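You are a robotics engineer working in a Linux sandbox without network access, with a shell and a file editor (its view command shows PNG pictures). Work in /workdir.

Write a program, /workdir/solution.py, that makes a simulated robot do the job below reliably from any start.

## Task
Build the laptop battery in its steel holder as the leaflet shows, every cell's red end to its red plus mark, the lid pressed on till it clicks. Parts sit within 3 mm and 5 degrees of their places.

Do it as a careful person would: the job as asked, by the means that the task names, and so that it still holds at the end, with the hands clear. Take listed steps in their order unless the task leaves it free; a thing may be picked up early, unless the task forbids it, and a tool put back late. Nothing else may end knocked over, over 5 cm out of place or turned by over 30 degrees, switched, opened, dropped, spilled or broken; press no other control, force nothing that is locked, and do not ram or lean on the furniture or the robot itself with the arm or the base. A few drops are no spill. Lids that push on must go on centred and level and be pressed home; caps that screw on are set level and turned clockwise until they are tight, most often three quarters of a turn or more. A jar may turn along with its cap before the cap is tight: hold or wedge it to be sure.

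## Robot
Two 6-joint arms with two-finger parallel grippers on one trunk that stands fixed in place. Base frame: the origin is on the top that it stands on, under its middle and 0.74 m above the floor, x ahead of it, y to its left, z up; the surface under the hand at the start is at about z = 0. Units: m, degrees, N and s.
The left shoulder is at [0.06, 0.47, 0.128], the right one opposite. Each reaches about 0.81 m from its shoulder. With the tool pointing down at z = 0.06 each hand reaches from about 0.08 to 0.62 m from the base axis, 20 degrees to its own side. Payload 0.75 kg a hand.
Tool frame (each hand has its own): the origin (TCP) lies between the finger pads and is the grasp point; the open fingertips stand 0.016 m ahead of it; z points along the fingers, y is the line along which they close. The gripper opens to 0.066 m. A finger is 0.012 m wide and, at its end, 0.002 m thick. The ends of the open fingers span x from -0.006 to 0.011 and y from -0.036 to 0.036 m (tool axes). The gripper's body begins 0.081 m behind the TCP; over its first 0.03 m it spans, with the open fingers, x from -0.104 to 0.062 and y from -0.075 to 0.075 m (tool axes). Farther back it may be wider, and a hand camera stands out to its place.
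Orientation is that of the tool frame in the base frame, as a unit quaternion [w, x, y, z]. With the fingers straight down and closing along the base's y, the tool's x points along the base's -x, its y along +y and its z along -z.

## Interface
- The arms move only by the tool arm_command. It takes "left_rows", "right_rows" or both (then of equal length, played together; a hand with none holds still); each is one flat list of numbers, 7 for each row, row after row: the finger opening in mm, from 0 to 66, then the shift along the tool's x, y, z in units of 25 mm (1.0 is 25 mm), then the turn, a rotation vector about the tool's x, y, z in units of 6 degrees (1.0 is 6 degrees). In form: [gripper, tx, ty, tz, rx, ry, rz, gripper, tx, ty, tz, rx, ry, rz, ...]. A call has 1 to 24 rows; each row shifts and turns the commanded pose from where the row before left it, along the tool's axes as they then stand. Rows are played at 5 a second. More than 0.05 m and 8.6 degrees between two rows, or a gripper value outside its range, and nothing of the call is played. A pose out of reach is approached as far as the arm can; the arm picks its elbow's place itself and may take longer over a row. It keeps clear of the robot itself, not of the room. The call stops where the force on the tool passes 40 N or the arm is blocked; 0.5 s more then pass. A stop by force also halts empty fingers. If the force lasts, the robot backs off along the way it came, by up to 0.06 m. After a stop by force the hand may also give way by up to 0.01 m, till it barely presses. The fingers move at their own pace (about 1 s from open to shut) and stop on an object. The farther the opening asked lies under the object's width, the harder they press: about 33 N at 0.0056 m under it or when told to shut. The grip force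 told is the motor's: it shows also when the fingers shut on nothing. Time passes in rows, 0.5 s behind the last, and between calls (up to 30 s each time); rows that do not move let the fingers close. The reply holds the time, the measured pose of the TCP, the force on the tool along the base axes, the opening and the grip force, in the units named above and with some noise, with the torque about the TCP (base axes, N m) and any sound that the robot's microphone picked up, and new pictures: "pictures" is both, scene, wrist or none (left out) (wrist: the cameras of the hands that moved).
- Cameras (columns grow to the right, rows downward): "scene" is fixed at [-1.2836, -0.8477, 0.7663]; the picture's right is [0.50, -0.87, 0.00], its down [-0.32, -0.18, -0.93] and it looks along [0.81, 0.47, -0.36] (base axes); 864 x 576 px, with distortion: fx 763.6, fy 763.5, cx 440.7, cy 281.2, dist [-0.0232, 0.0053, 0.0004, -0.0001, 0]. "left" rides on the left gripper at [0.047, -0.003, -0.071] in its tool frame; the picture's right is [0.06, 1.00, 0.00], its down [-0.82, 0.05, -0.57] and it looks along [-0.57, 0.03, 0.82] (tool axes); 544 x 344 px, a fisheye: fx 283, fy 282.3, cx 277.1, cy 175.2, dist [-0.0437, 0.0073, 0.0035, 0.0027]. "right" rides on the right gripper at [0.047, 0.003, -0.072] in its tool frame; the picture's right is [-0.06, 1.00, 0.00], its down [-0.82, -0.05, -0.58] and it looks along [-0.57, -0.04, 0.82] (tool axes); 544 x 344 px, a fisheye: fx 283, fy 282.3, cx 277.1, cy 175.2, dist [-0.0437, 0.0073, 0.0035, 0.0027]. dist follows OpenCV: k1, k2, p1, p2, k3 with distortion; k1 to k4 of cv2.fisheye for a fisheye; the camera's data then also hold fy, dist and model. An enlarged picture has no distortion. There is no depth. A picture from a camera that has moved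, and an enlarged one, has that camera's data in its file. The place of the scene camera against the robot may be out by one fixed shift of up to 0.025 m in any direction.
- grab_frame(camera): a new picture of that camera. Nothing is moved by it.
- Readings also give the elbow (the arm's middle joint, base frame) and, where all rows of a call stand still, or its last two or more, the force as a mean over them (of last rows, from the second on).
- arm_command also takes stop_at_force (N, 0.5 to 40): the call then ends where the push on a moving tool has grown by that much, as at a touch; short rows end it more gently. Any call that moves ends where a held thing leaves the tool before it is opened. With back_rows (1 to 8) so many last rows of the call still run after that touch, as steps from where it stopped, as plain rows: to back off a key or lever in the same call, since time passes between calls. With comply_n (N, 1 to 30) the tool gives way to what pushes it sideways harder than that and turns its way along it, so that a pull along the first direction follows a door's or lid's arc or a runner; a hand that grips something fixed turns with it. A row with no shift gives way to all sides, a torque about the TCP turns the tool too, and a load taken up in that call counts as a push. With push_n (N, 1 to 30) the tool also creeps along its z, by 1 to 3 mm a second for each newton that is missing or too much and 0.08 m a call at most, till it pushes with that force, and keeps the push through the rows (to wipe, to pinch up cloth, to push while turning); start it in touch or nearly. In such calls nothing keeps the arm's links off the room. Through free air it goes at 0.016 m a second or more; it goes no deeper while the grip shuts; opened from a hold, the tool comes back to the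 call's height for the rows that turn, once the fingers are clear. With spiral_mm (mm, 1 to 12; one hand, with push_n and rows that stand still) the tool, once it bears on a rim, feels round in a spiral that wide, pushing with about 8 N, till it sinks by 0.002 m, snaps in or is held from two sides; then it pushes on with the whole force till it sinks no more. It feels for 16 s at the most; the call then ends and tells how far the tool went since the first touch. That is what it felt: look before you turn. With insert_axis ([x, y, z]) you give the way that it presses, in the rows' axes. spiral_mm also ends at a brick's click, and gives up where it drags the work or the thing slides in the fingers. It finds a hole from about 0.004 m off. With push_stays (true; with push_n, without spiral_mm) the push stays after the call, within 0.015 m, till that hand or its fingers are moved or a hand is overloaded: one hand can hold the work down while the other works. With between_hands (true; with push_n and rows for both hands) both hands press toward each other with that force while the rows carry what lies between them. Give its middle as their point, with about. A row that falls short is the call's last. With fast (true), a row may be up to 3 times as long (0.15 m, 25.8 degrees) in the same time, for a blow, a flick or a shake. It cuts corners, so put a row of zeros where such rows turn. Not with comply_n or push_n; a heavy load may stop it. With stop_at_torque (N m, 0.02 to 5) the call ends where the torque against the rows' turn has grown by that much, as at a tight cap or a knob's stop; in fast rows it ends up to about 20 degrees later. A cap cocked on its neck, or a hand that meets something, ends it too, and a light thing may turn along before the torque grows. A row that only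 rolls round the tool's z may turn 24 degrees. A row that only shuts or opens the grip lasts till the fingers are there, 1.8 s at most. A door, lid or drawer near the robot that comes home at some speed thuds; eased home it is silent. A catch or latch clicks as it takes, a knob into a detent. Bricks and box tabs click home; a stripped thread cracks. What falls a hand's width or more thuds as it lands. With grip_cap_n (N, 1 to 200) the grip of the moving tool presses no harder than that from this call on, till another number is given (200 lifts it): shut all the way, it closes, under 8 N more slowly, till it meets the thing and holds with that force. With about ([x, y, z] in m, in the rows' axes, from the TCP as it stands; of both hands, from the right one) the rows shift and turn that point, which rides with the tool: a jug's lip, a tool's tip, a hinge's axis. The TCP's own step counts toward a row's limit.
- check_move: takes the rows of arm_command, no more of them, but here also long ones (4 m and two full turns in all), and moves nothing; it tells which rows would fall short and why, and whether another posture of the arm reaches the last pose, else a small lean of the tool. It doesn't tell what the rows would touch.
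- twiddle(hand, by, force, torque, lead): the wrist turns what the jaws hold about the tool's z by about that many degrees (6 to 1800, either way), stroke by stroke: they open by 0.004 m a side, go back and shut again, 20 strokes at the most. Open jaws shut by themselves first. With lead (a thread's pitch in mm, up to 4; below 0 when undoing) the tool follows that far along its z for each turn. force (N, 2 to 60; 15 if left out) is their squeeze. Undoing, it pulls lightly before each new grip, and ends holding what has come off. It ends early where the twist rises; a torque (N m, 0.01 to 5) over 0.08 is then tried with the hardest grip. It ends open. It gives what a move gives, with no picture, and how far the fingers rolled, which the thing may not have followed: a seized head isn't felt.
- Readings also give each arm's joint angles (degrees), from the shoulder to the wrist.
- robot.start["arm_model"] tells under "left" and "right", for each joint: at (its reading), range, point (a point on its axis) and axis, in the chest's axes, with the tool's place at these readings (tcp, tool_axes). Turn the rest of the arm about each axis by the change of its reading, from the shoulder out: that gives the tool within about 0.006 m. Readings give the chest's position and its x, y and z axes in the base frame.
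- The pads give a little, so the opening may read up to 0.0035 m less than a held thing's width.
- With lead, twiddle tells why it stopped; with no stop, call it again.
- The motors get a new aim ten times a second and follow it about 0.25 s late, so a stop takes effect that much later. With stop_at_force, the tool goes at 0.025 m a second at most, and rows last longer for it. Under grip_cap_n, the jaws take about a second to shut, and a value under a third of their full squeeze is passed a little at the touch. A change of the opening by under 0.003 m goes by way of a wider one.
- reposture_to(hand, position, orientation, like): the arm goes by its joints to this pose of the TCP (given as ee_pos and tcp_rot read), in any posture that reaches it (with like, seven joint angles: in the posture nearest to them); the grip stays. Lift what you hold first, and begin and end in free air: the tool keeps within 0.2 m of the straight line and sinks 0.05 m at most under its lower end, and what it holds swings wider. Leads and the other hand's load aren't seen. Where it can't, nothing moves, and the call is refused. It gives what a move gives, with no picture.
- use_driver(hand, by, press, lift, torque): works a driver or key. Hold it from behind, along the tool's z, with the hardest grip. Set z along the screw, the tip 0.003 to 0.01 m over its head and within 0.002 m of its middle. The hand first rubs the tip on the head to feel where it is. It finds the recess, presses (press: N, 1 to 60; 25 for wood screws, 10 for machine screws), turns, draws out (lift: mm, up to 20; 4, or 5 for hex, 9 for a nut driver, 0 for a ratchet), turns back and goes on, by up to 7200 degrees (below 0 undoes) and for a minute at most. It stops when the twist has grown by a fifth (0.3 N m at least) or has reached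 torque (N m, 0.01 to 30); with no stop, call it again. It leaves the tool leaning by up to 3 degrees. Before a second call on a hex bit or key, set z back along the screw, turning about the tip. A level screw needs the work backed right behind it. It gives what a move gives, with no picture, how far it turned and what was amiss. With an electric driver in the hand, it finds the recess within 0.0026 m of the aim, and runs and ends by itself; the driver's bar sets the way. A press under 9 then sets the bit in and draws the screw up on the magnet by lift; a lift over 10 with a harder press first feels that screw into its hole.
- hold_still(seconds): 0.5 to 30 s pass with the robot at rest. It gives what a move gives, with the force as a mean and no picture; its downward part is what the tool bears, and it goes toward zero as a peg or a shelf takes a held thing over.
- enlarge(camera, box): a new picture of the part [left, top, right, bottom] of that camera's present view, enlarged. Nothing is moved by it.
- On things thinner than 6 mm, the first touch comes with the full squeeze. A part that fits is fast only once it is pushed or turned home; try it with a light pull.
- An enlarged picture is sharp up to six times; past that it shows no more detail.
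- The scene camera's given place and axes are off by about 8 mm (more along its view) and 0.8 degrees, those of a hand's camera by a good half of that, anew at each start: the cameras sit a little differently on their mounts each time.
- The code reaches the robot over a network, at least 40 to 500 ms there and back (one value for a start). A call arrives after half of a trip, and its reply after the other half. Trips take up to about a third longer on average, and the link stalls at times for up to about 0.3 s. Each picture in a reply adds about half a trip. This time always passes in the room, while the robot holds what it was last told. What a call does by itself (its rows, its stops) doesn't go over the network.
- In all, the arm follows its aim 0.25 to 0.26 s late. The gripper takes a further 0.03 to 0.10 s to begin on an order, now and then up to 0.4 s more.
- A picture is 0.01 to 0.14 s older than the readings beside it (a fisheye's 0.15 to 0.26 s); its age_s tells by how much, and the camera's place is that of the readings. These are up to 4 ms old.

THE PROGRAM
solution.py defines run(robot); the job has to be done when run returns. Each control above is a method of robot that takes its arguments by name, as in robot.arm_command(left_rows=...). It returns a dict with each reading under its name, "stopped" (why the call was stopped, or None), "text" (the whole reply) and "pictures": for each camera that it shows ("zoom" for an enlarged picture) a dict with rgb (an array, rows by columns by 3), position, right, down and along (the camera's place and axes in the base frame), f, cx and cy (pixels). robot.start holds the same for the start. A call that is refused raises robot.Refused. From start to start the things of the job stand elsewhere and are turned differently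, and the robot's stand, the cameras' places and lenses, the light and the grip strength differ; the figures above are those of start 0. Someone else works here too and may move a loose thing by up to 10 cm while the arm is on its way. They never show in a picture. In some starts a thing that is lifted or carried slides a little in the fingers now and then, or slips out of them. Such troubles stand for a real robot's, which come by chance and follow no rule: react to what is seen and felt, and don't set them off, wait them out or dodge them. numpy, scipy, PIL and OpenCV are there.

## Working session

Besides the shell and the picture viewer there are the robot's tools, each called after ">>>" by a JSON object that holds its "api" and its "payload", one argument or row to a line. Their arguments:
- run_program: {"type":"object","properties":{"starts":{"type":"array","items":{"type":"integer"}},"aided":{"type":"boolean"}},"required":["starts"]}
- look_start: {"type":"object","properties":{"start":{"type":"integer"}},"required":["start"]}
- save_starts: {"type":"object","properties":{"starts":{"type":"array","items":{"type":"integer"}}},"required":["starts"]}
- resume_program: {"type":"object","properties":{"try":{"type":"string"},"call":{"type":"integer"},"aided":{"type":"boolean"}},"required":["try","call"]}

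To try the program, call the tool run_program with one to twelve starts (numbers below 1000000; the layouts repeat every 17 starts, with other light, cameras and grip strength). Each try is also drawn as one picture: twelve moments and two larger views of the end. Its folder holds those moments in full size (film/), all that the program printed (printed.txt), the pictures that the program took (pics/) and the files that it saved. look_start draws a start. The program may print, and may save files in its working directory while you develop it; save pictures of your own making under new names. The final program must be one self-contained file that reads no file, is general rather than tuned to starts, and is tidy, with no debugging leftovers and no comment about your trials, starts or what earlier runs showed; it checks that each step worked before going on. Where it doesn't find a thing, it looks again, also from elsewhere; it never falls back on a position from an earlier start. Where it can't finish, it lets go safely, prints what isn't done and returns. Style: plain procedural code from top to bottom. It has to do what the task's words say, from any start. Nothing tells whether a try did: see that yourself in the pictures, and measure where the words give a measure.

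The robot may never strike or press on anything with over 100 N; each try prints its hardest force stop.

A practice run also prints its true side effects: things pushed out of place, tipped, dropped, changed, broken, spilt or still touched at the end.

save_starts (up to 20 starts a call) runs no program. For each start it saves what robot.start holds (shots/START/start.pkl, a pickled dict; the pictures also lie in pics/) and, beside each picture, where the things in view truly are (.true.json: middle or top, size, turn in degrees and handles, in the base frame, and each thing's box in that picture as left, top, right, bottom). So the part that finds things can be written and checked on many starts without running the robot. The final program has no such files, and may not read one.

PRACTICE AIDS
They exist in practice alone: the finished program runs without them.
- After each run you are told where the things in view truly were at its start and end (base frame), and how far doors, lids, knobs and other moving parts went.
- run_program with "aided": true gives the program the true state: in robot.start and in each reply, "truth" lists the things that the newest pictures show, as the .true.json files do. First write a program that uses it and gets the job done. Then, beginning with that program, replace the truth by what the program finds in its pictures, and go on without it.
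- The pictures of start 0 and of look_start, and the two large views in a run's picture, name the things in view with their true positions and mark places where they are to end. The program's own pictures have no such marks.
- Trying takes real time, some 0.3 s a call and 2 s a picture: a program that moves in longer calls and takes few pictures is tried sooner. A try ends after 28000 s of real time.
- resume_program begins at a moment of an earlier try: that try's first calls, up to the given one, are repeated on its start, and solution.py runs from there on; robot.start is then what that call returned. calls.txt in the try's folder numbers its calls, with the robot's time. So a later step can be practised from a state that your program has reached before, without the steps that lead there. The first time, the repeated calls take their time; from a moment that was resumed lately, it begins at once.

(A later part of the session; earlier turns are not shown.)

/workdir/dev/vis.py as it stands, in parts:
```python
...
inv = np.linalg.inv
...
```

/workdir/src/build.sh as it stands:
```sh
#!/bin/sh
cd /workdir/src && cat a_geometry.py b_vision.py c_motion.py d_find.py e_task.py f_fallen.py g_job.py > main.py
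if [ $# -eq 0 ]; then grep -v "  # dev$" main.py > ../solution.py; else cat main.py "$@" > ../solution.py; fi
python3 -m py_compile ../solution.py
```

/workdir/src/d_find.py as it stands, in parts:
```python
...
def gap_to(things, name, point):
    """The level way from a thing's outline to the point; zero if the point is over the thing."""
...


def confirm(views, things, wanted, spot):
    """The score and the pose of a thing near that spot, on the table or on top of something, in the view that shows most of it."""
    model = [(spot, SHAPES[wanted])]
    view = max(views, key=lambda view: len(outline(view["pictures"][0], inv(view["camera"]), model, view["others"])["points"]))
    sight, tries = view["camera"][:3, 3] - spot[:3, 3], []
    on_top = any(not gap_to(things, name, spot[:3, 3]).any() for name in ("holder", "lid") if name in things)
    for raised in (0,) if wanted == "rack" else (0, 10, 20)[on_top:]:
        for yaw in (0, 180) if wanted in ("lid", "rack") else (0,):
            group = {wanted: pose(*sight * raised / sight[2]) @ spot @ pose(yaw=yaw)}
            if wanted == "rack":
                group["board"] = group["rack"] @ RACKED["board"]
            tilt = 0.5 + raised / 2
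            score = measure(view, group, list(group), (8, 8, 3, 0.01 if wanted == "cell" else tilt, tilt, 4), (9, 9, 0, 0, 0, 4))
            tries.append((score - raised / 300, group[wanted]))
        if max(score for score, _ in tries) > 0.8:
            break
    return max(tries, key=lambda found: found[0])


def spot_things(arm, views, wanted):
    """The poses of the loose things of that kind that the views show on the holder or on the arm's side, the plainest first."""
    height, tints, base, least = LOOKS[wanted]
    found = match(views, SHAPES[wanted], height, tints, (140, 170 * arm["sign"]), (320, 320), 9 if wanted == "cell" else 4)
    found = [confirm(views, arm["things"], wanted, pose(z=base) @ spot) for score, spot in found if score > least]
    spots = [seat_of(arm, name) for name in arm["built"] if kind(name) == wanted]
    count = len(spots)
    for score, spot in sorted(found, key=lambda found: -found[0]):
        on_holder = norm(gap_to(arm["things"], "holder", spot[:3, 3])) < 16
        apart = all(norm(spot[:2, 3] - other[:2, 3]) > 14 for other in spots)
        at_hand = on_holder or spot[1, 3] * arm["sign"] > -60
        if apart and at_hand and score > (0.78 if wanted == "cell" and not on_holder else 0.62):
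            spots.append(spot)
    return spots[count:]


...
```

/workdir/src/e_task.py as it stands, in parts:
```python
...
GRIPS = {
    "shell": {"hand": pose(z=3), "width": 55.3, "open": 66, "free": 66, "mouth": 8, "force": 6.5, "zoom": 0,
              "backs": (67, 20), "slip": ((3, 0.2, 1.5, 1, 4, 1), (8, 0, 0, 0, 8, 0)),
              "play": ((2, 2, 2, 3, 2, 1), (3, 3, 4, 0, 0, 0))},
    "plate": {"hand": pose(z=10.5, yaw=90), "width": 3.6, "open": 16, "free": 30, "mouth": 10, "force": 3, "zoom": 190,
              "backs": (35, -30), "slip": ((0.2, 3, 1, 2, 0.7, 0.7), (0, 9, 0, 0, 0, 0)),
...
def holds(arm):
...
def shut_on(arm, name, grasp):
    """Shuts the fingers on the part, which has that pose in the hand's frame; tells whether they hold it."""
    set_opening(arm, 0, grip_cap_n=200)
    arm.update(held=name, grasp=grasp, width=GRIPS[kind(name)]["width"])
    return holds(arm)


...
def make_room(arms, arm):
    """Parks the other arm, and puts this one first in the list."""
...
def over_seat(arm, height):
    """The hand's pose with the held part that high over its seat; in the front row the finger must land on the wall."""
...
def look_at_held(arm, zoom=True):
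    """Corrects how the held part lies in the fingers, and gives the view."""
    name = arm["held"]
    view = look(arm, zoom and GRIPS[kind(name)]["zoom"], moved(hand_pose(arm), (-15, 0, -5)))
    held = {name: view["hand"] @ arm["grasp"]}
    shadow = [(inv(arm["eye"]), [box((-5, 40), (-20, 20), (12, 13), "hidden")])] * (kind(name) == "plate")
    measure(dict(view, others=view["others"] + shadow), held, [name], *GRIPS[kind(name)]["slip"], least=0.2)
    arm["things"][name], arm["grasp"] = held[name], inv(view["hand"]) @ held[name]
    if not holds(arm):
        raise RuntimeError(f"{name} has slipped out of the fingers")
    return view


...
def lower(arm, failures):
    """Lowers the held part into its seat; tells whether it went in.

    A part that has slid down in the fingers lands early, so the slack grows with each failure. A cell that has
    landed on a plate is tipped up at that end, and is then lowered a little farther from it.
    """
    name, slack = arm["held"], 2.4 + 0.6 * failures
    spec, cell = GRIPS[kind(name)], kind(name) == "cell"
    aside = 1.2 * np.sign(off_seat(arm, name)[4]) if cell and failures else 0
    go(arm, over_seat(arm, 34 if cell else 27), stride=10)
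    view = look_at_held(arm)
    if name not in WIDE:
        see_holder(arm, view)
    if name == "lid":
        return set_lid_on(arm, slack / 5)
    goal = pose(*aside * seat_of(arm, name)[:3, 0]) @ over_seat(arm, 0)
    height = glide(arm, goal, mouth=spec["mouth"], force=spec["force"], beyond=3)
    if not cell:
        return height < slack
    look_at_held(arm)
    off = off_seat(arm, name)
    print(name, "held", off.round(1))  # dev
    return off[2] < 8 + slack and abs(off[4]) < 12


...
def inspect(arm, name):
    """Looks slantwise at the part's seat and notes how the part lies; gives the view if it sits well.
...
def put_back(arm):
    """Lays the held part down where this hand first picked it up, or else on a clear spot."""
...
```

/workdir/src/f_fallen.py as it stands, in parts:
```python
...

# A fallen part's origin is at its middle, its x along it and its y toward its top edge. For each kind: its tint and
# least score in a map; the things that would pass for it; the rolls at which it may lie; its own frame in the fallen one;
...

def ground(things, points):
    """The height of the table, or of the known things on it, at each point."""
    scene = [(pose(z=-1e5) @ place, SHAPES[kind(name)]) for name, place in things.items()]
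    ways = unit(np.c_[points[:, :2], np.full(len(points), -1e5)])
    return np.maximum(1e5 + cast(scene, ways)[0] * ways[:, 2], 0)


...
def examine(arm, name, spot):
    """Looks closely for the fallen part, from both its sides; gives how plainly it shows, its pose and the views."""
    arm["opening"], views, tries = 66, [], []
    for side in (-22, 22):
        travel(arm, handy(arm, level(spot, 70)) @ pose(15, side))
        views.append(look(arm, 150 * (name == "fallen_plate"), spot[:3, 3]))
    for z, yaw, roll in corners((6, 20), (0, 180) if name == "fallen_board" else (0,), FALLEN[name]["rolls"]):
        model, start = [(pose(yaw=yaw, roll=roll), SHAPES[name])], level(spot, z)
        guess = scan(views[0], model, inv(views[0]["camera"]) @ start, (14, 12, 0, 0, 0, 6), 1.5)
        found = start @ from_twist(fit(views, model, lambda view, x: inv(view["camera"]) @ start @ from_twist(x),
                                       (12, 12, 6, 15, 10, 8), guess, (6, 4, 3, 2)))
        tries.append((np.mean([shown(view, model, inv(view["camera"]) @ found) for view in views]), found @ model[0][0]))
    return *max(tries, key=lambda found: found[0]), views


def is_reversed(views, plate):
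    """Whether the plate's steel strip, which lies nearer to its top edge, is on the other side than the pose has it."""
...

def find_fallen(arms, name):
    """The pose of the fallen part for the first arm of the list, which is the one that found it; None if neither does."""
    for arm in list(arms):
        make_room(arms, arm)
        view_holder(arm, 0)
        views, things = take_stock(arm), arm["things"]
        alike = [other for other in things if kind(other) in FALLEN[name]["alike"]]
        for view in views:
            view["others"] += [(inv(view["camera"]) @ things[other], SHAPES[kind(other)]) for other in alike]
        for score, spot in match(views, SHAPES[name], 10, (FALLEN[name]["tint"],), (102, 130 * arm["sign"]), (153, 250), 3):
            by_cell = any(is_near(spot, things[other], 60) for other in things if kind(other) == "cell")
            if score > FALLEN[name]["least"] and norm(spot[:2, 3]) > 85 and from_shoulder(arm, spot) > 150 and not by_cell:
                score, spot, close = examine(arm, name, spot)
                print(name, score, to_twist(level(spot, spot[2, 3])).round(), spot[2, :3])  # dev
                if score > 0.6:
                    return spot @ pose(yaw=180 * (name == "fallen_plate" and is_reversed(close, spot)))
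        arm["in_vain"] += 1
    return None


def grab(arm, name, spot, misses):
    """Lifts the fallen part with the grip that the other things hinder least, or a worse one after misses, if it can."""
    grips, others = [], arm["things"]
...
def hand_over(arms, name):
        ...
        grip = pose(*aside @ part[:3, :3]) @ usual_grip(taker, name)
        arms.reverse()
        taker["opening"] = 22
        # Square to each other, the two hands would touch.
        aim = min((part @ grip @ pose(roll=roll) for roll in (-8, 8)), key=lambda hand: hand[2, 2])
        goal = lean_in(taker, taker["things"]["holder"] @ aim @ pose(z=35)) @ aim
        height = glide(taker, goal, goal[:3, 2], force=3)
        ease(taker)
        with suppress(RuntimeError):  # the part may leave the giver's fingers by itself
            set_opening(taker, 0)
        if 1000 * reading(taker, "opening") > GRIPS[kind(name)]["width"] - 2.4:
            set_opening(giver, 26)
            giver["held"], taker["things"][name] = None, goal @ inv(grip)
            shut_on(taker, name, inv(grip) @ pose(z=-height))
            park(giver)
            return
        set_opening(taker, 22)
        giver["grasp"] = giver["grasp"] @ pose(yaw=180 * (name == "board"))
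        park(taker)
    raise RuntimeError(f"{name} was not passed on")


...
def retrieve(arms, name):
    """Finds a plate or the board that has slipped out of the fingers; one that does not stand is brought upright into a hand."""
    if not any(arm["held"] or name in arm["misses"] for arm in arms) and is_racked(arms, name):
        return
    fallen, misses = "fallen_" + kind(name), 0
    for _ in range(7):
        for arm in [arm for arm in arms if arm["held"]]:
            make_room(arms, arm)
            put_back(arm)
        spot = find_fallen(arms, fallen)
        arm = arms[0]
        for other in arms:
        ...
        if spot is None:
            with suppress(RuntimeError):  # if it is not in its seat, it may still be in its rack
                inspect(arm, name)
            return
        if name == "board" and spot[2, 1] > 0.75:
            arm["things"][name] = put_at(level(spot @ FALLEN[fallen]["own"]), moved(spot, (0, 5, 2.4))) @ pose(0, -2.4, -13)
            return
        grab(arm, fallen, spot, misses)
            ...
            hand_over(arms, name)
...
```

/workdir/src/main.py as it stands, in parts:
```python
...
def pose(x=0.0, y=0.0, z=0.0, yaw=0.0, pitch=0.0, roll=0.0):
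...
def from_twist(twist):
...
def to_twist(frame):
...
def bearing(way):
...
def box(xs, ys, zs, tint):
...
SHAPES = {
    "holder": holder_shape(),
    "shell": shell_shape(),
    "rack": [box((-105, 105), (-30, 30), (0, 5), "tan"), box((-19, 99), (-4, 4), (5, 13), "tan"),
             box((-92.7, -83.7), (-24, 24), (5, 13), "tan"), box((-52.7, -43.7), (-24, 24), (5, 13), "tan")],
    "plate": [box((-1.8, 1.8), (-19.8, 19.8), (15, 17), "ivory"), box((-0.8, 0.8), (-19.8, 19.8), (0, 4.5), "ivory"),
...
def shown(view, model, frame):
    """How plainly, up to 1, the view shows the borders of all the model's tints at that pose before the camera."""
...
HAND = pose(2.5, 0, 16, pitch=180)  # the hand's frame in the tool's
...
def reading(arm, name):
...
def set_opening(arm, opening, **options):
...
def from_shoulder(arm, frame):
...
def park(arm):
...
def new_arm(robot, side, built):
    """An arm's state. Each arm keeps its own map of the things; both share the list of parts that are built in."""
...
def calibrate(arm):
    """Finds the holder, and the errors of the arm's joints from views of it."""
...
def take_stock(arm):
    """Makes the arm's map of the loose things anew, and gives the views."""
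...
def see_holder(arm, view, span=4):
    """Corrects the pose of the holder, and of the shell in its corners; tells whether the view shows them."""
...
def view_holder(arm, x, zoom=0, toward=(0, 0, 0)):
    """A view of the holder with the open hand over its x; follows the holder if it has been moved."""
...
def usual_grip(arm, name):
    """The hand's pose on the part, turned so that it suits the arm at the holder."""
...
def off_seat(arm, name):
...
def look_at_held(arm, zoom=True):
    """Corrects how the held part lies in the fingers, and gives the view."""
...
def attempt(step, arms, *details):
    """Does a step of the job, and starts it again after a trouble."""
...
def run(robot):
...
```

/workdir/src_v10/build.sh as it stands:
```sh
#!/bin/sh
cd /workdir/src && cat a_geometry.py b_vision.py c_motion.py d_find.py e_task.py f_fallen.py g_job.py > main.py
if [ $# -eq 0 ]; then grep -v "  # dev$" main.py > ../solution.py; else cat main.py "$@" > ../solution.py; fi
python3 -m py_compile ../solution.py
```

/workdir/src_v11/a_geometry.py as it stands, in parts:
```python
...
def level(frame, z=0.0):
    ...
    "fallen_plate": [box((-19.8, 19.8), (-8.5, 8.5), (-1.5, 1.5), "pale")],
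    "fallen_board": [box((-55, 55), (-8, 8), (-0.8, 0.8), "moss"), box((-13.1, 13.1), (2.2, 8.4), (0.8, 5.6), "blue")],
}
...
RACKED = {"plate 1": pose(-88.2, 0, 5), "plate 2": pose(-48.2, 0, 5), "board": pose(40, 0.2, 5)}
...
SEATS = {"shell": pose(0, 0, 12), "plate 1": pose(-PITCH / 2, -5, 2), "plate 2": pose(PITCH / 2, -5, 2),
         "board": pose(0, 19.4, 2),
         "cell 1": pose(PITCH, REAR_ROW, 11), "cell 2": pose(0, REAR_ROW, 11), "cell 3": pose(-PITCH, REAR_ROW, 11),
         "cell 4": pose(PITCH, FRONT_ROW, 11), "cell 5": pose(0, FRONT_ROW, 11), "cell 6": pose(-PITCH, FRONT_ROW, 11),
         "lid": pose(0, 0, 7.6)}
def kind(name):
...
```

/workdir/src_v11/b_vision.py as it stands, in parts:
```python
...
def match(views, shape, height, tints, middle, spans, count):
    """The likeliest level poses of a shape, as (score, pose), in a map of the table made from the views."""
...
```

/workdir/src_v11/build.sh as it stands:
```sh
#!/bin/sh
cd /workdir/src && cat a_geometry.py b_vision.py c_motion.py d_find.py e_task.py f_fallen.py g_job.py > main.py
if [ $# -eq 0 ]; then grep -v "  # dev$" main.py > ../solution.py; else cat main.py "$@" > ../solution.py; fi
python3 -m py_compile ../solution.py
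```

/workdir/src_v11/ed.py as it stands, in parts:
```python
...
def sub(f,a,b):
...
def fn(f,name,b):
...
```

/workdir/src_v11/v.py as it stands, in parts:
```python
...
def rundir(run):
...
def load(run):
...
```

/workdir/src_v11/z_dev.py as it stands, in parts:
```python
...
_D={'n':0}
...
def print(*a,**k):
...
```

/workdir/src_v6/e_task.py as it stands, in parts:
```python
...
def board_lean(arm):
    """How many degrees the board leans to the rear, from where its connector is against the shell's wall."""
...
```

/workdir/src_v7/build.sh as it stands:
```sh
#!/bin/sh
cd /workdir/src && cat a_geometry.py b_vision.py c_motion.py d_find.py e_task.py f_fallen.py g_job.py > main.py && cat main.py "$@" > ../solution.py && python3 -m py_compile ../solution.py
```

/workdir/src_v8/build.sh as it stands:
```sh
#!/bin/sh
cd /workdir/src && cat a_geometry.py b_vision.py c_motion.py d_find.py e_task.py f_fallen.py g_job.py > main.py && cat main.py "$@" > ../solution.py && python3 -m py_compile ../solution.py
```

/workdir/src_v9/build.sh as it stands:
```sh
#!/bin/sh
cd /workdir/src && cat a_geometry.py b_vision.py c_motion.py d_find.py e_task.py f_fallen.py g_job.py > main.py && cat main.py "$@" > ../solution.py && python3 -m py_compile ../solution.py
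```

```bash
cd /workdir/src; cp clean_B.py ../solution.py; grep -v "^ \|^[A-Z]" ../runs/059_start145/dev.txt | head -30 | cut -c1-130
```

```text
2 measure board 1 0.83 [-0.5 -0.   0.2  0.2 -0.  -0.1] 0.1s
2 measure holder 2 0.95 [ 1.4 -0.1 -0.6  0.   0.  -0.2] 0.2s
2 measure holder 1 1.00 [-0. -0.  0. -0.  0.  0.] 0.0s
2 measure shell 1 0.93 [ 0.  0. -0.  0.  0. -0.] 0.1s
5 measure board 1 0.79 [-1.   0.1  0.2  0.1 -0.  -0.1] 0.1s
5 measure holder 2 0.99 [ 0.3 -0.1 -0.9  0.3  0.1  0.1] 0.3s
5 measure holder 1 1.00 [-0.  -0.   0.  -0.  -0.  -0.1] 0.1s
5 measure shell 1 0.99 [-0.  -0.  -0.   0.   0.   0.1] 0.3s
28 glide 23 steps h=2.4 [ 0.6  0.5  2.4 -0.9 -1.7 -0. ] [ 0.7 -1.2  3.6]
33 measure board 1 0.76 [ 1.4  0.   0.2  0.  -0.  -0.2] 0.1s
33 measure holder 2 0.98 [-0.  -0.2 -0.8  0.5  0.1 -0.1] 0.4s
33 measure holder 1 1.00 [-0.   0.1  0.  -0.   0.   0. ] 0.1s
33 measure shell 1 0.98 [-0.  -0.2  0.   0.   0.   0. ] 0.3s
59 glide 26 steps h=1.9 [ 0.3  0.   1.9 -0.2 -1.6 -0.2] [-0.8  1.8  4.4]
61 opening (8.9,) 8.4 0.0
66 slide 5 steps [-0.2 -0.7  1.9] [-0.7  3.9 -0.2]
67 opening (22,) 22.4 0.0
71 measure holder 2 0.94 [-0.2  0.1 -0.3  0.1  0.   0.1] 0.4s
71 measure holder 1 0.98 [-0.7  0.1  0.  -0.   0.   0. ] 0.1s
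71 measure shell 1 0.93 [ 0.7 -0.1  0.  -0.  -0.  -0. ] 0.3s
71 measure board 1 0.88 [-0.2 -0.5  1.3 -2.4 -0.1  0.1] 0.1s
71 PRINT board seated [-0.2 -0.5  1.3 -2.4 -0.1  0.1] 1.4 | (-0,3,z22,t1)
71 END sh(0,0,z18,t0) pl(0,1,z23,t0) pl(0,1,z23,t0) bo(-0,3,z22,t1) ce ce ce ce ce ce li
```

>>> {"api": "save_starts", "payload": {
  "starts": [145,146,148,150,151]
}}

```text
shots/145: start.pkl, pics/000_scene.true.json, pics/000_right.true.json, pics/000_left.true.json
shots/146: start.pkl, pics/000_scene.true.json, pics/000_right.true.json, pics/000_left.true.json
shots/148: start.pkl, pics/000_scene.true.json, pics/000_right.true.json, pics/000_left.true.json
shots/150: start.pkl, pics/000_scene.true.json, pics/000_right.true.json, pics/000_left.true.json
shots/151: start.pkl, pics/000_scene.true.json, pics/000_right.true.json, pics/000_left.true.json
```

```bash
cd /workdir/src; cat > rep.py <<'E'
# offline replay of a clean run's pictures: arm=start('57:145','left'); at(n) sets next picture
from v import *
import json
R={}
def pic(f):
    p=json.load(open(f[:-3]+'json')); p['rgb']=cv2.imread(f)[...,::-1].copy(); return p
class Rob:
    def enlarge(s,**k): return {'pictures':{'zoom':pic(nxt('zoom'))}}
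def nxt(cam):
    n,f=min((n,f) for n,f in R['files'] if n>R['n'] and cam in os.path.basename(f)); R['n']=n; return f
def at(n): R['n']=n-1
def _play(arm,rows,**k):
    if k.get('pictures'):
        s=arm['side']; p=pic(nxt(s)); cam=pose(*1000*np.array(p['position'])); cam[:3,:3]=Rotation.from_matrix(np.c_[p['right'],p['down'],p['along']]).as_matrix()
        t=cam@inv(arm['eye0'])@inv(HAND)
        arm['reply']={'pictures':{s:p},s+'_ee_pos':t[:3,3]/1000,s+'_tcp_rot':np.roll(Rotation.from_matrix(t[:3,:3]).as_quat(),1),s+'_opening':arm.get('width',0)/1000}
main.play=_play; main.go=main.travel=lambda *a,**k:None
def start(run,side,built=None):
    R['files']=[(int(os.path.basename(f).split('_')[0]),f) for f in glob.glob(rundir(run)+'/pics/*.png')]; R['n']=0
    r=Rob(); r.start=pickle.load(open('/workdir/shots/%s/start.pkl'%run.split(':')[1],'rb'))
    arm=new_arm(r,side,built if built is not None else []); arm['eye0']=arm['eye']; calibrate(arm)
    print('cal',arm['errors'],to_twist(arm['eye']@inv(arm['eye0'])),to_twist(arm['things']['holder'])); return arm
_m=main.measure
def _mm(view,things,names,*a,**k):
    b=things[names[0]]; s=_m(view,things,names,*a,**k); R['last']=(view,dict(things),names)
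    if R.get('loud'): print(R['n'],'measure',names[0],len(names),'%.2f'%s,to_twist(inv(b)@things[names[0]]).round(1))
    return s
main.measure=_mm
E
cat > r1.py <<'E'
from rep import *
arm=start('57:145','left',['shell','plate 1','plate 2'])
arm.update(held='board',grasp=inv(usual_grip(arm,'board')),width=6.4,opening=0)
for n in (342,364,388,407,433,449,467,484,503,520,539,556,575,594,613):
    at(n); v=look_at_held(arm); ok=see_holder(arm,v)
    print(n,ok,'grasp',to_twist(usual_grip(arm,'board')@arm['grasp']).round(1),'shell',to_twist(arm['shell'])[[0,1,5]].round(1),'off',off_seat(arm,'board').round(1))
E
time python3 r1.py
```

```text
cal [ 0.09 -0.26  0.31 -1.58 -0.37 -0.01] [-2.74 -4.31 -0.33  0.04  0.71 -0.15] [161.77 -57.24   0.     0.     0.   112.26]
342 True grasp [-2.4 -0.1  0.3  0.7 -0.  -0.2] shell [0.  0.5 0.1] off [-1.6  1.5 21.9 -0.2 -0.1 -0.2]
364 True grasp [-0.2 -0.1  0.5 -0.3  0.  -0.2] shell [-0.   0.5  0.1] off [ 0.4  4.  24.2 -0.9  0.  -0.5]
388 True grasp [-1.  -0.2  1.1 -0.9  0.   0. ] shell [-0.   0.4  0.2] off [-4.1  1.1 20.8  0.2 -0.   0.3]
407 True grasp [-0.7 -0.5  1.9 -2.2  0.   0. ] shell [-0.   0.4  0.3] off [-5.5  2.5 24.1  0.5  0.3 -0.1]
433 True grasp [-0.2 -1.1  3.1 -4.9  0.   0. ] shell [-0.   0.4  0.2] off [-4.4 -0.9 18.6 -0.2 -0.1  0.7]
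449 True grasp [ 2.5 -1.3  4.2 -6.2 -0.  -0.1] shell [-0.   0.4  0.2] off [-2.5  1.1 23.7 -0.   0.  -0.2]
467 True grasp [ 3.2 -1.2  4.2 -6.5 -0.  -0.1] shell [0.  0.4 0.2] off [-2.8  1.2 34.5  0.5  0.8  0.2]
484 True grasp [ 3.2 -1.2  4.2 -6.4 -0.  -0.1] shell [0.  0.5 0.1] off [-0.8  0.1 23.5  0.7  0.2  0.5]
503 True grasp [ 3.2 -1.2  4.2 -6.4 -0.  -0.1] shell [0.  0.5 0.1] off [-3.4 -0.6 29.7  0.6  0.4  0.3]
520 True grasp [ 3.2 -1.2  4.2 -6.4 -0.  -0.1] shell [0.  0.5 0.1] off [-1.5 -1.1 27.2  0.5  0.3  0.4]
539 True grasp [ 3.2 -1.2  4.1 -6.4 -0.  -0.1] shell [-0.   0.5  0. ] off [-4.1  0.7 33.4  0.6  0.7  0.3]
556 True grasp [ 3.2 -1.2  4.1 -6.4 -0.  -0.1] shell [-0.   0.5  0. ] off [-4.   2.1 31.9  0.8  0.5  0.1]
575 True grasp [ 3.1 -1.2  4.1 -6.4 -0.  -0.1] shell [-0.   0.5  0.1] off [ 0.6  0.7 30.5  0.4  0.   0.3]
594 True grasp [ 3.2 -1.2  4.1 -6.4 -0.  -0.1] shell [0.  0.5 0.1] off [-3.2  0.9 30.7  0.5  0.9  0.2]
613 True grasp [ 3.2 -1.2  4.1 -6.4 -0.  -0.2] shell [0.  0.2 0.2] off [-1.9 -0.  29.3  0.2  0.4  0.4]
real	0m12.935s
user	0m12.678s
sys	0m0.196s
```

```bash
cd /workdir/src; cat > r1.py <<'E'
from rep import *
arm=start('57:145','left',['shell','plate 1','plate 2'])
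g0=inv(usual_grip(arm,'board'))
for keep in ((1,0,1,0,1,0),(1,0,0,0,1,0),(1,0,.5,0,1,0)):
  arm.update(held='board',grasp=g0,width=6.4,opening=0); print(keep)
  for n in (342,364,388,407,433,449,467,484,503,520):
    arm['grasp']=from_twist(to_twist(arm['grasp']@inv(g0))*keep)@g0
    at(n); v=look_at_held(arm)
    if n in(342,388,433,520): print(n,to_twist(usual_grip(arm,'board')@arm['grasp']).round(1))
E
python3 r1.py; python3 mo.py 57:148 4 400 170 177 179 189 199 201 205 217
```

```text
cal [ 0.09 -0.26  0.31 -1.58 -0.37 -0.01] [-2.74 -4.31 -0.33  0.04  0.71 -0.15] [161.77 -57.24   0.     0.     0.   112.26]
(1, 0, 1, 0, 1, 0)
342 [-2.4 -0.1  0.3  0.7 -0.  -0.2]
388 [-1.1 -0.   0.7  0.1 -0.   0. ]
433 [-0.8 -0.   1.5 -0.3 -0.   0.1]
520 [ 3.3 -0.   4.  -2.3 -0.  -0.1]
(1, 0, 0, 0, 1, 0)
342 [-2.4 -0.1  0.3  0.7 -0.  -0.2]
388 [-1.4 -0.   0.1  0.3 -0.   0. ]
433 [-1.2 -0.   0.2  0.3 -0.   0.1]
520 [ 2.5  0.   2.3 -1.3  0.  -0.1]
(1, 0, 0.5, 0, 1, 0)
342 [-2.4 -0.1  0.3  0.7 -0.  -0.2]
388 [-1.3 -0.   0.4  0.2 -0.   0. ]
433 [-1.2  0.   0.5  0.2 -0.   0.1]
520 [ 2.9  0.1  3.3 -1.6  0.  -0.1]
```

View /workdir/pics/m1.png

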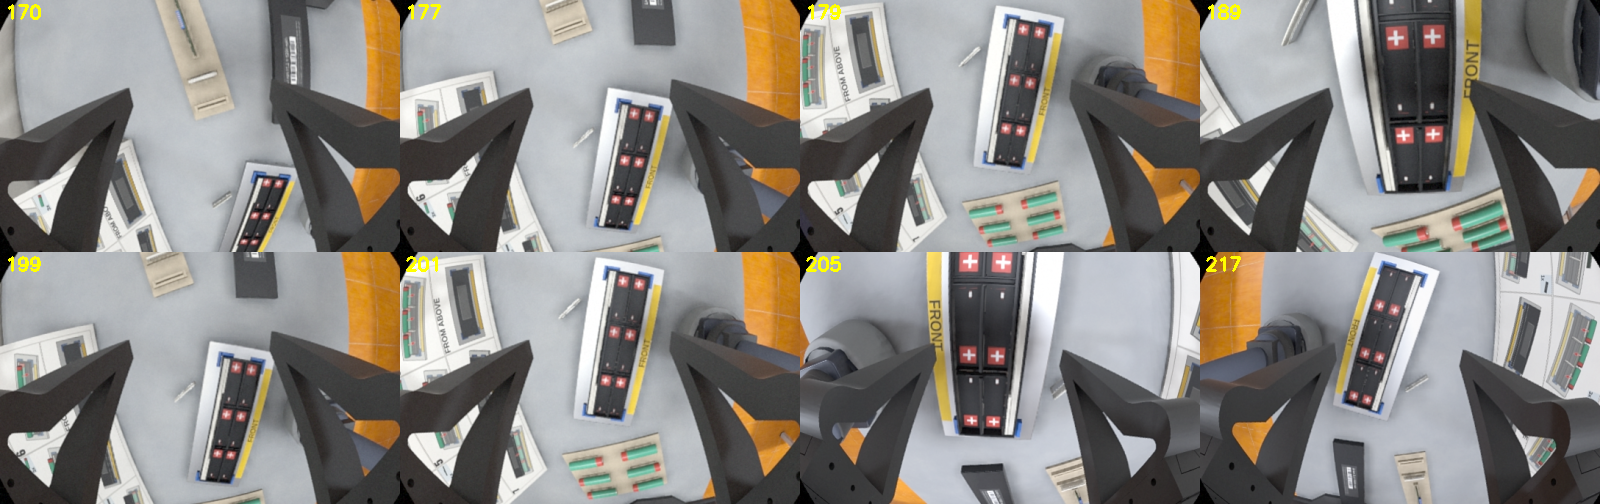

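```bash
cd /workdir/src; sed -n 166,216p b_vision.py; cat > r2.py <<'E'
from rep import *
arm=start('57:148','right',['shell'])
at(189); view_holder(arm,0)
for n in (193,284):
    at(n); views=take_stock(arm); T=arm['things']
    for v in views: v['others']+=[(inv(v['camera'])@T[o],SHAPES[o]) for o in ('holder','shell','lid') if o in T]
    for w,h in ((8.5,10),(1.8,17),(2.5,14),(3,10)):
        print(w,h,[(round(float(s),2),int(p[0,3]),int(p[1,3]),int(bearing(p[:,0]))) for s,p in match(views,[box((-19.8,19.8),(-w,w),(-1.5,1.5),'pale')],h,('pale',),(102,-130),(153,250),4)])
E
python3 r2.py
```

```text
def tint_masks(rgb):
    """The pixels of each tint, judged against the grey of the table."""
    colours = cv2.GaussianBlur(rgb.astype(np.float32), (0, 0), 0.7) + 8
    red, blue, light = np.log(colours[..., 0] / colours[..., 1]), np.log(colours[..., 2] / colours[..., 1]), colours.mean(2)
    grey = (np.abs(red) < 0.2) & (np.abs(blue) < 0.2) & (light > 0.7 * np.percentile(light, 80))
    if grey.any():
        red, blue, light = red - np.median(red[grey]), blue - np.median(blue[grey]), light / np.median(light[grey])
    pale = cv2.morphologyEx(np.log(np.maximum(light, 0.75)) + np.minimum(blue, 0), cv2.MORPH_CLOSE, np.ones((7, 7)))
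    pale = cv2.morphologyEx(pale, cv2.MORPH_TOPHAT, np.ones((31, 31)))
    return {"red": (red > 0.35) & (blue > -0.3), "green": (red < -0.3) & (blue < 0.05), "blue": (blue > 0.2) & (red < -0.1),
            "yellow": (blue < -0.45) & (red > -0.05) & (red < 0.3),
            "tan": (blue > -0.45) & (blue < -0.13) & (red > 0.03) & (red < 0.3),
            "black": (light < 0.6) & (np.abs(red) < 0.3) & (np.abs(blue) < 0.3), "pale": np.minimum(pale / 0.2, 1) * (light > 1.02),
            "moss": (red < -0.1) & (blue < -0.1) & (blue < red / 2)}


def match(views, shape, height, tints, middle, spans, count):
    """The likeliest level poses of a shape, as (score, pose), in a map of the table made from the views."""
    step, rim = 2.5, 2.5 * round(max(norm(body["points"], axis=1).max() for body in shape) / 2.5 + 8)
    xs, ys = np.meshgrid(*(np.arange(m - span - rim, m + span + rim, step) for m, span in zip(middle, spans)))
    maps, cover = np.zeros((len(tints),) + xs.shape, np.float32), np.full(xs.shape, 1e-6, np.float32)
    for view in views:
        picture = view["pictures"][0]
        points = moved(inv(view["camera"]), np.c_[xs.ravel(), ys.ravel(), np.full(xs.size, height)])
        pixels = project(picture, points)
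        free = in_picture(picture, pixels) & ~np.isin(cast(view["others"], unit(points))[1], ("hidden", "steel", "white", "blue"))
        weight = (free * ((view["camera"][2, 3] - height) / norm(points, axis=1)) ** 6).reshape(xs.shape)
        masks = tint_masks(picture["rgb"])
        maps += [weight * sample(masks[tint], pixels.reshape(xs.shape + (2,))) for tint in tints]
        cover += weight
    us, vs = np.meshgrid(*[np.arange(-rim, rim + 0.1, step)] * 2)
    plan = cast([(pose(z=-1e5), shape)], unit(np.c_[us.ravel(), vs.ravel(), np.full(us.size, -1e5)]))[1].reshape(us.shape)
    yaws = np.arange(0, 360, 3)
    scores = np.zeros((len(yaws), len(xs) - len(us) + 1, xs.shape[1] - len(us) + 1), np.float32)
    for tint, seen in zip(tints, maps / cover):
        mask = (plan == tint).astype(np.float32)
        stencil = cv2.GaussianBlur(mask, (0, 0), 1.5) - 0.9 * cv2.GaussianBlur(mask, (0, 0), 5)
        stencil /= np.sum(stencil * mask)
        for k, yaw in enumerate(yaws):
            turned = cv2.warpAffine(stencil, cv2.getRotationMatrix2D((rim / step, rim / step), -float(yaw), 1), stencil.shape)
            scores[k] += np.log(np.clip(cv2.matchTemplate(seen, turned, cv2.TM_CCORR), 1e-3, None)) / len(tints)
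    xs, ys = xs[:scores.shape[1], :scores.shape[2]] + rim, ys[:scores.shape[1], :scores.shape[2]] + rim
    found = []
    for _ in range(count):
        k, i, j = np.unravel_index(scores.argmax(), scores.shape)
        found.append((np.exp(scores[k, i, j]), pose(xs[i, j], ys[i, j], 0, yaws[k])))
        apart = np.abs(moved(inv(found[-1][1]), np.stack([xs, ys, 0 * xs], -1)))
        scores[:, (apart[..., 0] < rim) & (apart[..., 1] < rim / 4)] = -np.inf
    return found


cal [-0.07  0.29  0.01  0.57 -0.88 -3.7 ] [ 6.44  1.39 -2.12 -0.27  1.08 -0.13] [ 140.53   17.58    0.     -0.     -0.   -102.27]
8.5 10 [(0.28, 146, -62, -105), (0.23, 224, -242, -168), (0.2, 236, -255, 108), (0.2, 199, -42, -135)]
1.8 17 [(1.39, 221, -245, -165), (1.02, 199, -42, -135), (0.67, 239, -265, 18), (0.57, -8, 112, -63)]
2.5 14 [(0.51, 221, -245, -165), (0.4, 199, -42, -135), (0.28, 141, -67, 75), (0.28, 239, -265, -165)]
3 10 [(0.48, 221, -245, -168), (0.4, 199, -42, -135), (0.39, 144, -65, 69), (0.29, 91, -255, -90)]
8.5 10 [(0.28, 141, -65, -111), (0.24, 221, -242, 15), (0.18, 236, -255, -66), (0.18, 151, -215, 72)]
1.8 17 [(1.39, 224, -245, -165), (0.85, 201, -42, -135), (0.72, 144, -70, 72), (0.72, 156, -15, 78)]
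2.5 14 [(0.52, 221, -245, 15), (0.4, 141, -70, -102), (0.37, 154, -17, -102), (0.33, 201, -42, -135)]
3 10 [(0.5, 141, -65, -102), (0.48, 221, -245, -165), (0.32, 156, -2, 78), (0.31, 199, -42, -135)]
```

```bash
cd /workdir/src; cp -r ../src ../src_v12; python3 - <<'E'
from ed import *
sub('a_geometry.py','''    "fallen_board": [box((-55''','''    "plate_edge": [box((-19.8, 19.8), (-1.8, 1.8), (-0.5, 0.5), "pale")],
    "fallen_board": [box((-55''')
s=open('f_fallen.py').read(); a=s.index("# A fallen part's origin"); b=s.index('def ground')
open('f_fallen.py','w').write(s[:a]+'''# How to seek a fallen part, or the upper edge of a plate that stands on the table: its tint, height and least score in a
# map; the things that would pass for it, and how far from them it must lie; and the rolls at which it may lie.
SOUGHT = {
    "fallen_plate": {"tint": "pale", "height": 10, "least": 0.3, "alike": ("holder", "shell", "lid"), "margin": 0,
                     "rolls": (0, 45, -45)},
    "plate_edge": {"tint": "pale", "height": 17, "least": 0.45, "alike": ("holder", "shell", "lid", "rack"), "margin": 3,
                   "rolls": (0,)},
    "fallen_board": {"tint": "moss", "height": 10, "least": 0.02, "alike": ("cell",), "margin": 35,
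                     "rolls": (0, 50, 90, 135, 180, 230, 310)},
}
# A fallen part's origin is at its middle, its x along it and its y toward its top edge. For each kind: its own frame in
# the fallen one, and the grips on it, each as the hand's x, the hand's yaw and the opening.
FALLEN = {
    "fallen_plate": {"own": pose(y=-8.5, roll=-90) @ pose(yaw=-90), "grips": ((14, 0, 27), (-14, 0, 27), (0, 90, 48), (0, 0, 27))},
    "fallen_board": {"own": pose(y=-8, roll=-90) @ pose(yaw=180), "grips": ((26, 0, 27), (-26, 0, 27), (47, 0, 27), (-47, 0, 27))},
}


'''+s[b:])
sub('f_fallen.py','150 * (name == "fallen_plate")','150 * (name != "fallen_board")')
sub('f_fallen.py','FALLEN[name]["rolls"]','SOUGHT[name]["rolls"]')
fn('f_fallen.py','find_fallen','''
def find_fallen(arms, name):
    """The pose of the fallen part for the first arm of the list, which is the one that found it; None if neither does."""
    spec = SOUGHT[name]
    for arm in list(arms):
        make_room(arms, arm)
        view_holder(arm, 0)
        views, things = take_stock(arm), arm["things"]
        alike = [other for other in things if kind(other) in spec["alike"]]
        for view in views:
            view["others"] += [(inv(view["camera"]) @ things[other], SHAPES[kind(other)]) for other in alike]
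        found = match(views, SHAPES[name], spec["height"], (spec["tint"],), (102, 130 * arm["sign"]), (153, 250), 6)
        spots = [spot for score, spot in found if score > spec["least"] and norm(spot[:2, 3]) > 85 and from_shoulder(arm, spot) > 150
                 and is_at_hand(arm, spot) and all(norm(gap_to(things, other, spot[:3, 3])) >= spec["margin"] for other in alike)]
        for spot in spots[:3]:
            score, spot, close = examine(arm, name, spot)
            print(name, score, to_twist(level(spot, spot[2, 3])).round(), spot[2, :3])  # dev
            if score > 0.6 and (name != "plate_edge" or 9 < spot[2, 3] < 22):
                return spot @ pose(yaw=180 * (name == "fallen_plate" and is_reversed(close, spot)))
        arm["in_vain"] += 1
    return None
''')
sub('f_fallen.py','''            with suppress(RuntimeError):  # if it is not in its seat, it may still be in its rack
                inspect(arm, name)
            return
''','''            with suppress(RuntimeError):  # it may have fallen into its seat
                inspect(arm, name)
                return
            edge = None if name == "board" else find_fallen(arms, "plate_edge")
            if edge is None:  # its rack is the last place to try
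                return
            arm, spot = arms[0], level(edge, 12) @ pose(roll=90)
''')
sub('f_fallen.py','''        with suppress(RuntimeError):  # the part may leave the giver's fingers by itself
            set_opening(taker, 0)
        if 1000 * reading(taker, "opening") > GRIPS[kind(name)]["width"] - 2.4:
''','''        try:
            set_opening(taker, 0)
        except RuntimeError:  # the part has left the giver's fingers by itself
            giver["held"] = None
        if not giver["held"] or 1000 * reading(taker, "opening") > GRIPS[kind(name)]["width"] - 2.4:
''')
sub('f_fallen.py','''            park(giver)
            return
''','''            park(giver)
            if holds(taker):
                return
            taker.update(held="fallen_" + kind(name), grasp=taker["grasp"] @ inv(FALLEN["fallen_" + kind(name)]["own"]))
            put_back(taker)
            break
''')
sub('d_find.py','''def confirm(''','''def is_by_holder(arm, spot):
    return norm(gap_to(arm["things"], "holder", spot[:3, 3])) < 16


def is_at_hand(arm, spot):
    """Whether a spot is this arm's to see to: it is by the holder or on the arm's side."""
    return is_by_holder(arm, spot) or spot[1, 3] * arm["sign"] > -60


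def confirm(''')
sub('d_find.py','''        on_holder = norm(gap_to(arm["things"], "holder", spot[:3, 3])) < 16
''','')
sub('d_find.py','''        at_hand = on_holder or spot[1, 3] * arm["sign"] > -60
        if apart and at_hand and score > (0.78 if wanted == "cell" and not on_holder else 0.62):''','''        if apart and is_at_hand(arm, spot) and score > (0.78 if wanted == "cell" and not is_by_holder(arm, spot) else 0.62):''')
sub('d_find.py','''that the views show on the holder or on the arm's side, the''','''that the views show at hand, the''')
sub('e_task.py','arm.update(held=name, grasp=grasp,','arm.update(held=name, grasp=grasp, first_grasp=grasp,')
sub('e_task.py','''    held = {name: view["hand"] @ arm["grasp"]}
''','''    if name in RACKED:  # a thin part shows too little of itself for one fit to build on all of the last
        slid = to_twist(arm["grasp"] @ inv(arm["first_grasp"])) * (1, 0, 1, 0, 1, 0) * (name != "board")
        arm["grasp"] = from_twist(slid) @ arm["first_grasp"]
    held = {name: view["hand"] @ arm["grasp"]}
''')
sub('e_task.py','''lowered a little farther from it.
    """
    name, slack = arm["held"], 2.4 + 0.6 * failures
''','''lowered a little farther from it. A thin part
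    that keeps missing its slot is tried to either side of it.
    """
    name, slack = arm["held"], (3.3 if arm["held"] == "board" else 2.4) + 0.6 * failures
''')
sub('e_task.py','''@ over_seat(arm, 0)
    height = glide''','''@ over_seat(arm, 0)
    if name in RACKED:
        goal = goal @ pose(y=(0, 0, 0.7, -0.7, 1.4, -1.4)[failures])
    height = glide''')
E
./build.sh; for s in 146 150; do ls ../runs/057_start$s/pics | grep zoom.png | sort -n | cut -d_ -f1 | tail -$((s==146?26:10)) | tr '\n' ' '; echo; done; grep -n enlarge ../runs/057_start148/calls.txt | sed -n 3,5p
cat > r3.py <<'E'
from rep import *
for run in ('57:146','57:150'):
    built=list(SEATS)[:-1]; A={s:start(run,s,built) for s in ('left','right')}; ims=[]
    for n,f in sorted(R['files']):
        if 'zoom' in f and json.load(open(f[:-3]+'json'))['f']/cv2.imread(f).shape[1]>2.3:
            m,g=max((m,g) for m,g in R['files'] if m<n); arm=A['left' if 'left' in g else 'right']; at(m); R['loud']=0
            try: l=board_lean(arm)
            except RuntimeError as e: l=99
            v,T,N=R['last']; sc=shown(dict(v,others=v['others']+[(inv(v['camera'])@T[o],SHAPES[kind(o)]) for o in T if o!='board']),[(np.eye(4),SHAPES['board'])],inv(v['camera'])@T['board'])
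            print(run,n,arm['side'],'lean %.1f score %.2f'%(l,sc))
E
python3 r3.py
```

```text
702 724 730 762 765 803 811 836 857 863 866 909 956 1004 1045 1083 1122 1161 1199 1238 1277 1315 1354 1395 1398 1401 
957 963 988 1008 1014 1017 1020 1060 1063 1066 
115:115 221.6 s enlarge
154:154 295.0 s enlarge
185:185 370.3 s enlarge
cal [ 0.09 -0.23  0.29 -2.72  1.53  0.33] [-1.96 -0.5   1.66  0.27  0.46  0.1 ] [144.92  18.08   0.     0.     0.   -81.89]
cal [-0.01 -0.05 -0.45  0.33  1.13 -1.38] [-4.49 -0.29  0.01  0.03  0.73 -0.08] [152.12  26.65   0.     0.     0.   -81.18]
57:146 866 left lean 6.3 score 0.57
57:146 909 left lean 3.7 score 0.86
57:146 956 left lean 1.5 score 0.85
57:146 1004 left lean 2.3 score 0.89
57:146 1045 left lean 3.9 score 0.89
57:146 1083 left lean 5.1 score 0.89
57:146 1122 left lean 4.3 score 0.91
57:146 1161 left lean 4.4 score 0.88
57:146 1199 left lean 3.3 score 0.88
57:146 1238 left lean 1.9 score 0.90
57:146 1277 left lean 2.3 score 0.92
57:146 1315 left lean 2.6 score 0.92
57:146 1354 left lean 2.5 score 0.90
57:146 1395 left lean 0.4 score 0.90
Traceback (most recent call last):
  File "/workdir/src/r3.py", line 3, in <module>
    built=list(SEATS)[:-1]; A={s:start(run,s,built) for s in ('left','right')}; ims=[]
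                                 ~~~~~^^^^^^^^^^^^^
  File "/workdir/src/rep.py", line 21, in start
    arm=new_arm(r,side,built if built is not None else []); arm['eye0']=arm['eye']; calibrate(arm)
                                                                                    ~~~~~~~~~^^^^^
  File "/workdir/src/main.py", line 727, in calibrate
    raise RuntimeError("the holder is not where it was seen")
RuntimeError: the holder is not where it was seen
```

```bash
cd /workdir/src; cat > e25.py <<'E'
_D['max']=520
def _run(robot):
    built=[]; arms=[new_arm(robot,side,built) for side in ('right','left')]
    for arm in arms: park(arm)
    built.append('shell')
    for arm in list(arms)[::-1]: attempt(get_ready,arms,arm)
    arms[0]['homes']['plate 1']=arms[0]['things']['plate 1']
    attempt(build_in,arms,'plate 1')
E
./build.sh z_dev.py e25.py
```

```text
(no output)
```

>>> {"api": "resume_program", "payload": {
  "try": "057_start148",
  "call": 154,
  "aided": true
}}

```text
start 148: the program ran to its end; ended at 295 s after 0 calls; force stops 0; side effects: none; picture: runs/061_start148/film.png
truly, at the start (base frame, m): steel battery holder middle [0.142, 0.012, 0.009], turned -103.0 degrees; lower battery shell middle [0.009, -0.286, 0.006], turned -86.0 degrees; contact plate middle [0.213, -0.211, 0.014], turned -75.0 degrees; contact plate middle [0.223, -0.25, 0.014], turned -75.0 degrees; protection board middle [0.247, -0.334, 0.013], turned -75.0 degrees; lithium cell middle [0.084, 0.298, 0.014], turned 14.0 degrees; lithium cell middle [0.096, 0.249, 0.014], turned -166.0 degrees; lithium cell middle [0.107, 0.201, 0.014], turned 14.0 degrees; lithium cell middle [0.181, 0.321, 0.014], turned 14.0 degrees; lithium cell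 middle [0.193, 0.273, 0.014], turned 14.0 degrees; lithium cell middle [0.204, 0.224, 0.014], turned -166.0 degrees; battery lid middle [0.09, -0.288, 0.007], turned -91.0 degrees; leaflet middle [0.411, 0.056, 0.133], turned -83.0 degrees; slotted parts rack middle [0.235, -0.296, 0.007], turned -75.0 degrees; cell rack middle [0.144, 0.261, 0.004], turned -76.0 degrees
truly, at the end (base frame, m): steel battery holder middle [0.142, 0.012, 0.009], turned -103.0 degrees; lower battery shell middle [0.142, 0.011, 0.018], turned -103.0 degrees; contact plate middle [0.202, -0.049, 0.009], turned -51.0 degrees; contact plate middle [0.222, -0.251, 0.014], turned -75.0 degrees; protection board middle [0.247, -0.336, 0.013], turned -75.0 degrees; lithium cell middle [0.084, 0.298, 0.014], turned 14.0 degrees; lithium cell middle [0.096, 0.249, 0.014], turned -166.0 degrees; lithium cell middle [0.107, 0.201, 0.014], turned 14.0 degrees; lithium cell middle [0.181, 0.321, 0.014], turned 14.0 degrees; lithium cell middle [0.193, 0.273, 0.014], turned 14.0 degrees; lithium cell middle [0.204, 0.224, 0.014], turned -166.0 degrees; battery lid middle [0.09, -0.288, 0.007], turned -91.0 degrees; slotted parts rack middle [0.234, -0.298, 0.007], turned -75.0 degrees; cell rack middle [0.144, 0.261, 0.004], turned -76.0 degrees; leaflet middle [0.411, 0.056, 0.133], turned -83.0 degrees
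CRASH
```

```bash
cd /workdir/src; ./build.sh; grep "PRINT\|opening (0\|END\|Traceback\|Error" ../runs/060_start148/dev.txt | cut -c1-130
```

```text
grep: ../runs/060_start148/dev.txt: No such file or directory
```

```bash
cd /workdir/src; tail -4 ../runs/061_start148/dev.txt | cut -c1-100; sed -i "s/^    built=\[\]; arms=/    r=robot.arm_command(left_rows=[66,0,0,0,0,0,0],right_rows=[66,0,0,0,0,0,0],pictures='wrist'); robot.start=r\n&/" e25.py; ./build.sh z_dev.py e25.py
```

```text
              ~~~~~~~~~~~~~~~~~~~~~~~^^^^^^
KeyError: 'right'

0 END sh pl pl bo ce ce ce ce ce ce li
```

>>> {"api": "resume_program", "payload": {
  "try": "057_start148",
  "call": 154,
  "aided": true
}}

```text
start 148: the program ran to its end; ended at 952 s after 332 calls; force stops 0; side effects: none; picture: runs/062_start148/film.png
truly, at the start (base frame, m): steel battery holder middle [0.142, 0.012, 0.009], turned -103.0 degrees; lower battery shell middle [0.009, -0.286, 0.006], turned -86.0 degrees; contact plate middle [0.213, -0.211, 0.014], turned -75.0 degrees; contact plate middle [0.223, -0.25, 0.014], turned -75.0 degrees; protection board middle [0.247, -0.334, 0.013], turned -75.0 degrees; lithium cell middle [0.084, 0.298, 0.014], turned 14.0 degrees; lithium cell middle [0.096, 0.249, 0.014], turned -166.0 degrees; lithium cell middle [0.107, 0.201, 0.014], turned 14.0 degrees; lithium cell middle [0.181, 0.321, 0.014], turned 14.0 degrees; lithium cell middle [0.193, 0.273, 0.014], turned 14.0 degrees; lithium cell middle [0.204, 0.224, 0.014], turned -166.0 degrees; battery lid middle [0.09, -0.288, 0.007], turned -91.0 degrees; leaflet middle [0.411, 0.056, 0.133], turned -83.0 degrees; slotted parts rack middle [0.235, -0.296, 0.007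], turned -75.0 degrees; cell rack middle [0.144, 0.261, 0.004], turned -76.0 degrees
truly, at the end (base frame, m): steel battery holder middle [0.142, 0.012, 0.009], turned -103.0 degrees; lower battery shell middle [0.142, 0.011, 0.018], turned -103.0 degrees; contact plate middle [0.144, 0.047, 0.023], turned -103.0 degrees; contact plate middle [0.222, -0.251, 0.014], turned -75.0 degrees; protection board middle [0.247, -0.336, 0.013], turned -75.0 degrees; lithium cell middle [0.084, 0.298, 0.014], turned 14.0 degrees; lithium cell middle [0.096, 0.249, 0.014], turned -166.0 degrees; lithium cell middle [0.107, 0.201, 0.014], turned 14.0 degrees; lithium cell middle [0.181, 0.321, 0.014], turned 14.0 degrees; lithium cell middle [0.193, 0.273, 0.014], turned 14.0 degrees; lithium cell middle [0.204, 0.224, 0.014], turned -166.0 degrees; battery lid middle [0.09, -0.288, 0.007], turned -91.0 degrees; slotted parts rack middle [0.234, -0.298, 0.007], turned -75.0 degrees; cell rack middle [0.144, 0.261, 0.004], turned -76.0 degrees; leaflet middle [0.411, 0.056, 0.133], turned -83.0 degrees
```

```bash
cd /workdir/src; ./build.sh; grep "PRINT\|opening (0\|END\|Traceback\|Error" ../runs/062_start148/dev.txt | cut -c1-130
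```

```text
93 PRINT fallen_plate 0.25 [145. 212.   5.   0.   0.  -9.] [ 0.   -0.64  0.77] | 
99 PRINT fallen_plate 0.39 [ 73. 210.  17.   0.   0.  13.] [ 0.32 -0.06  0.95] | 
105 PRINT fallen_plate 0.34 [221. 242.  14.   0.   0.   9.] [-0.64 -0.06  0.77] | 
132 PRINT plate_edge 0.12 [146. 210.  14.   0.   0.   1.] [-0.17  0.04  0.99] | 
138 PRINT plate_edge 0.28 [ 76. 201.   5.   0.   0.   6.] [-0.14  0.02  0.99] | 
144 PRINT plate_edge 0.2 [ 84. 274.   6.   0.   0.  12.] [-0.02  0.    1.  ] | 
166 PRINT plate_edge 0.7 [ 201.  -46.   19.   -0.   -0. -140.] [0.01 0.93 0.37] | 
189 opening (0,) 1.0 33.0
190 PRINT put_back
234 PRINT fallen_plate 1.0 [   1. -200.    1.    0.    0.   91.] [ 0.02 -0.04  1.  ] | 
234 PRINT strip [0.1  0.   0.27] | 
256 opening (0,) 15.8 33.2
257 PRINT hand_over
265 PRINT lean_in right [  28.8   25.  -124.2] [-0.3  1.7  1.4  0.4  0.5 -0.6] [-0.   1.6 -1.4]
269 PRINT lean_in left [ 9.6 30.3 72. ] [-1.1 -0.3  1.  -0.1 -0.4 -0.2] [-0.7 -2.5 -1. ]
290 opening (0,) 2.9 32.7
296 opening (0,) 2.6 33.1
332 PRINT plate 1 seated [ 0.  -0.6 -0.3 -0.3  0.7 -0.2] -0.1 | (1,-1,z23,t0)
332 END sh(1,0,z18,t0) pl(1,-1,z23,t0) pl bo ce ce ce ce ce ce li
```

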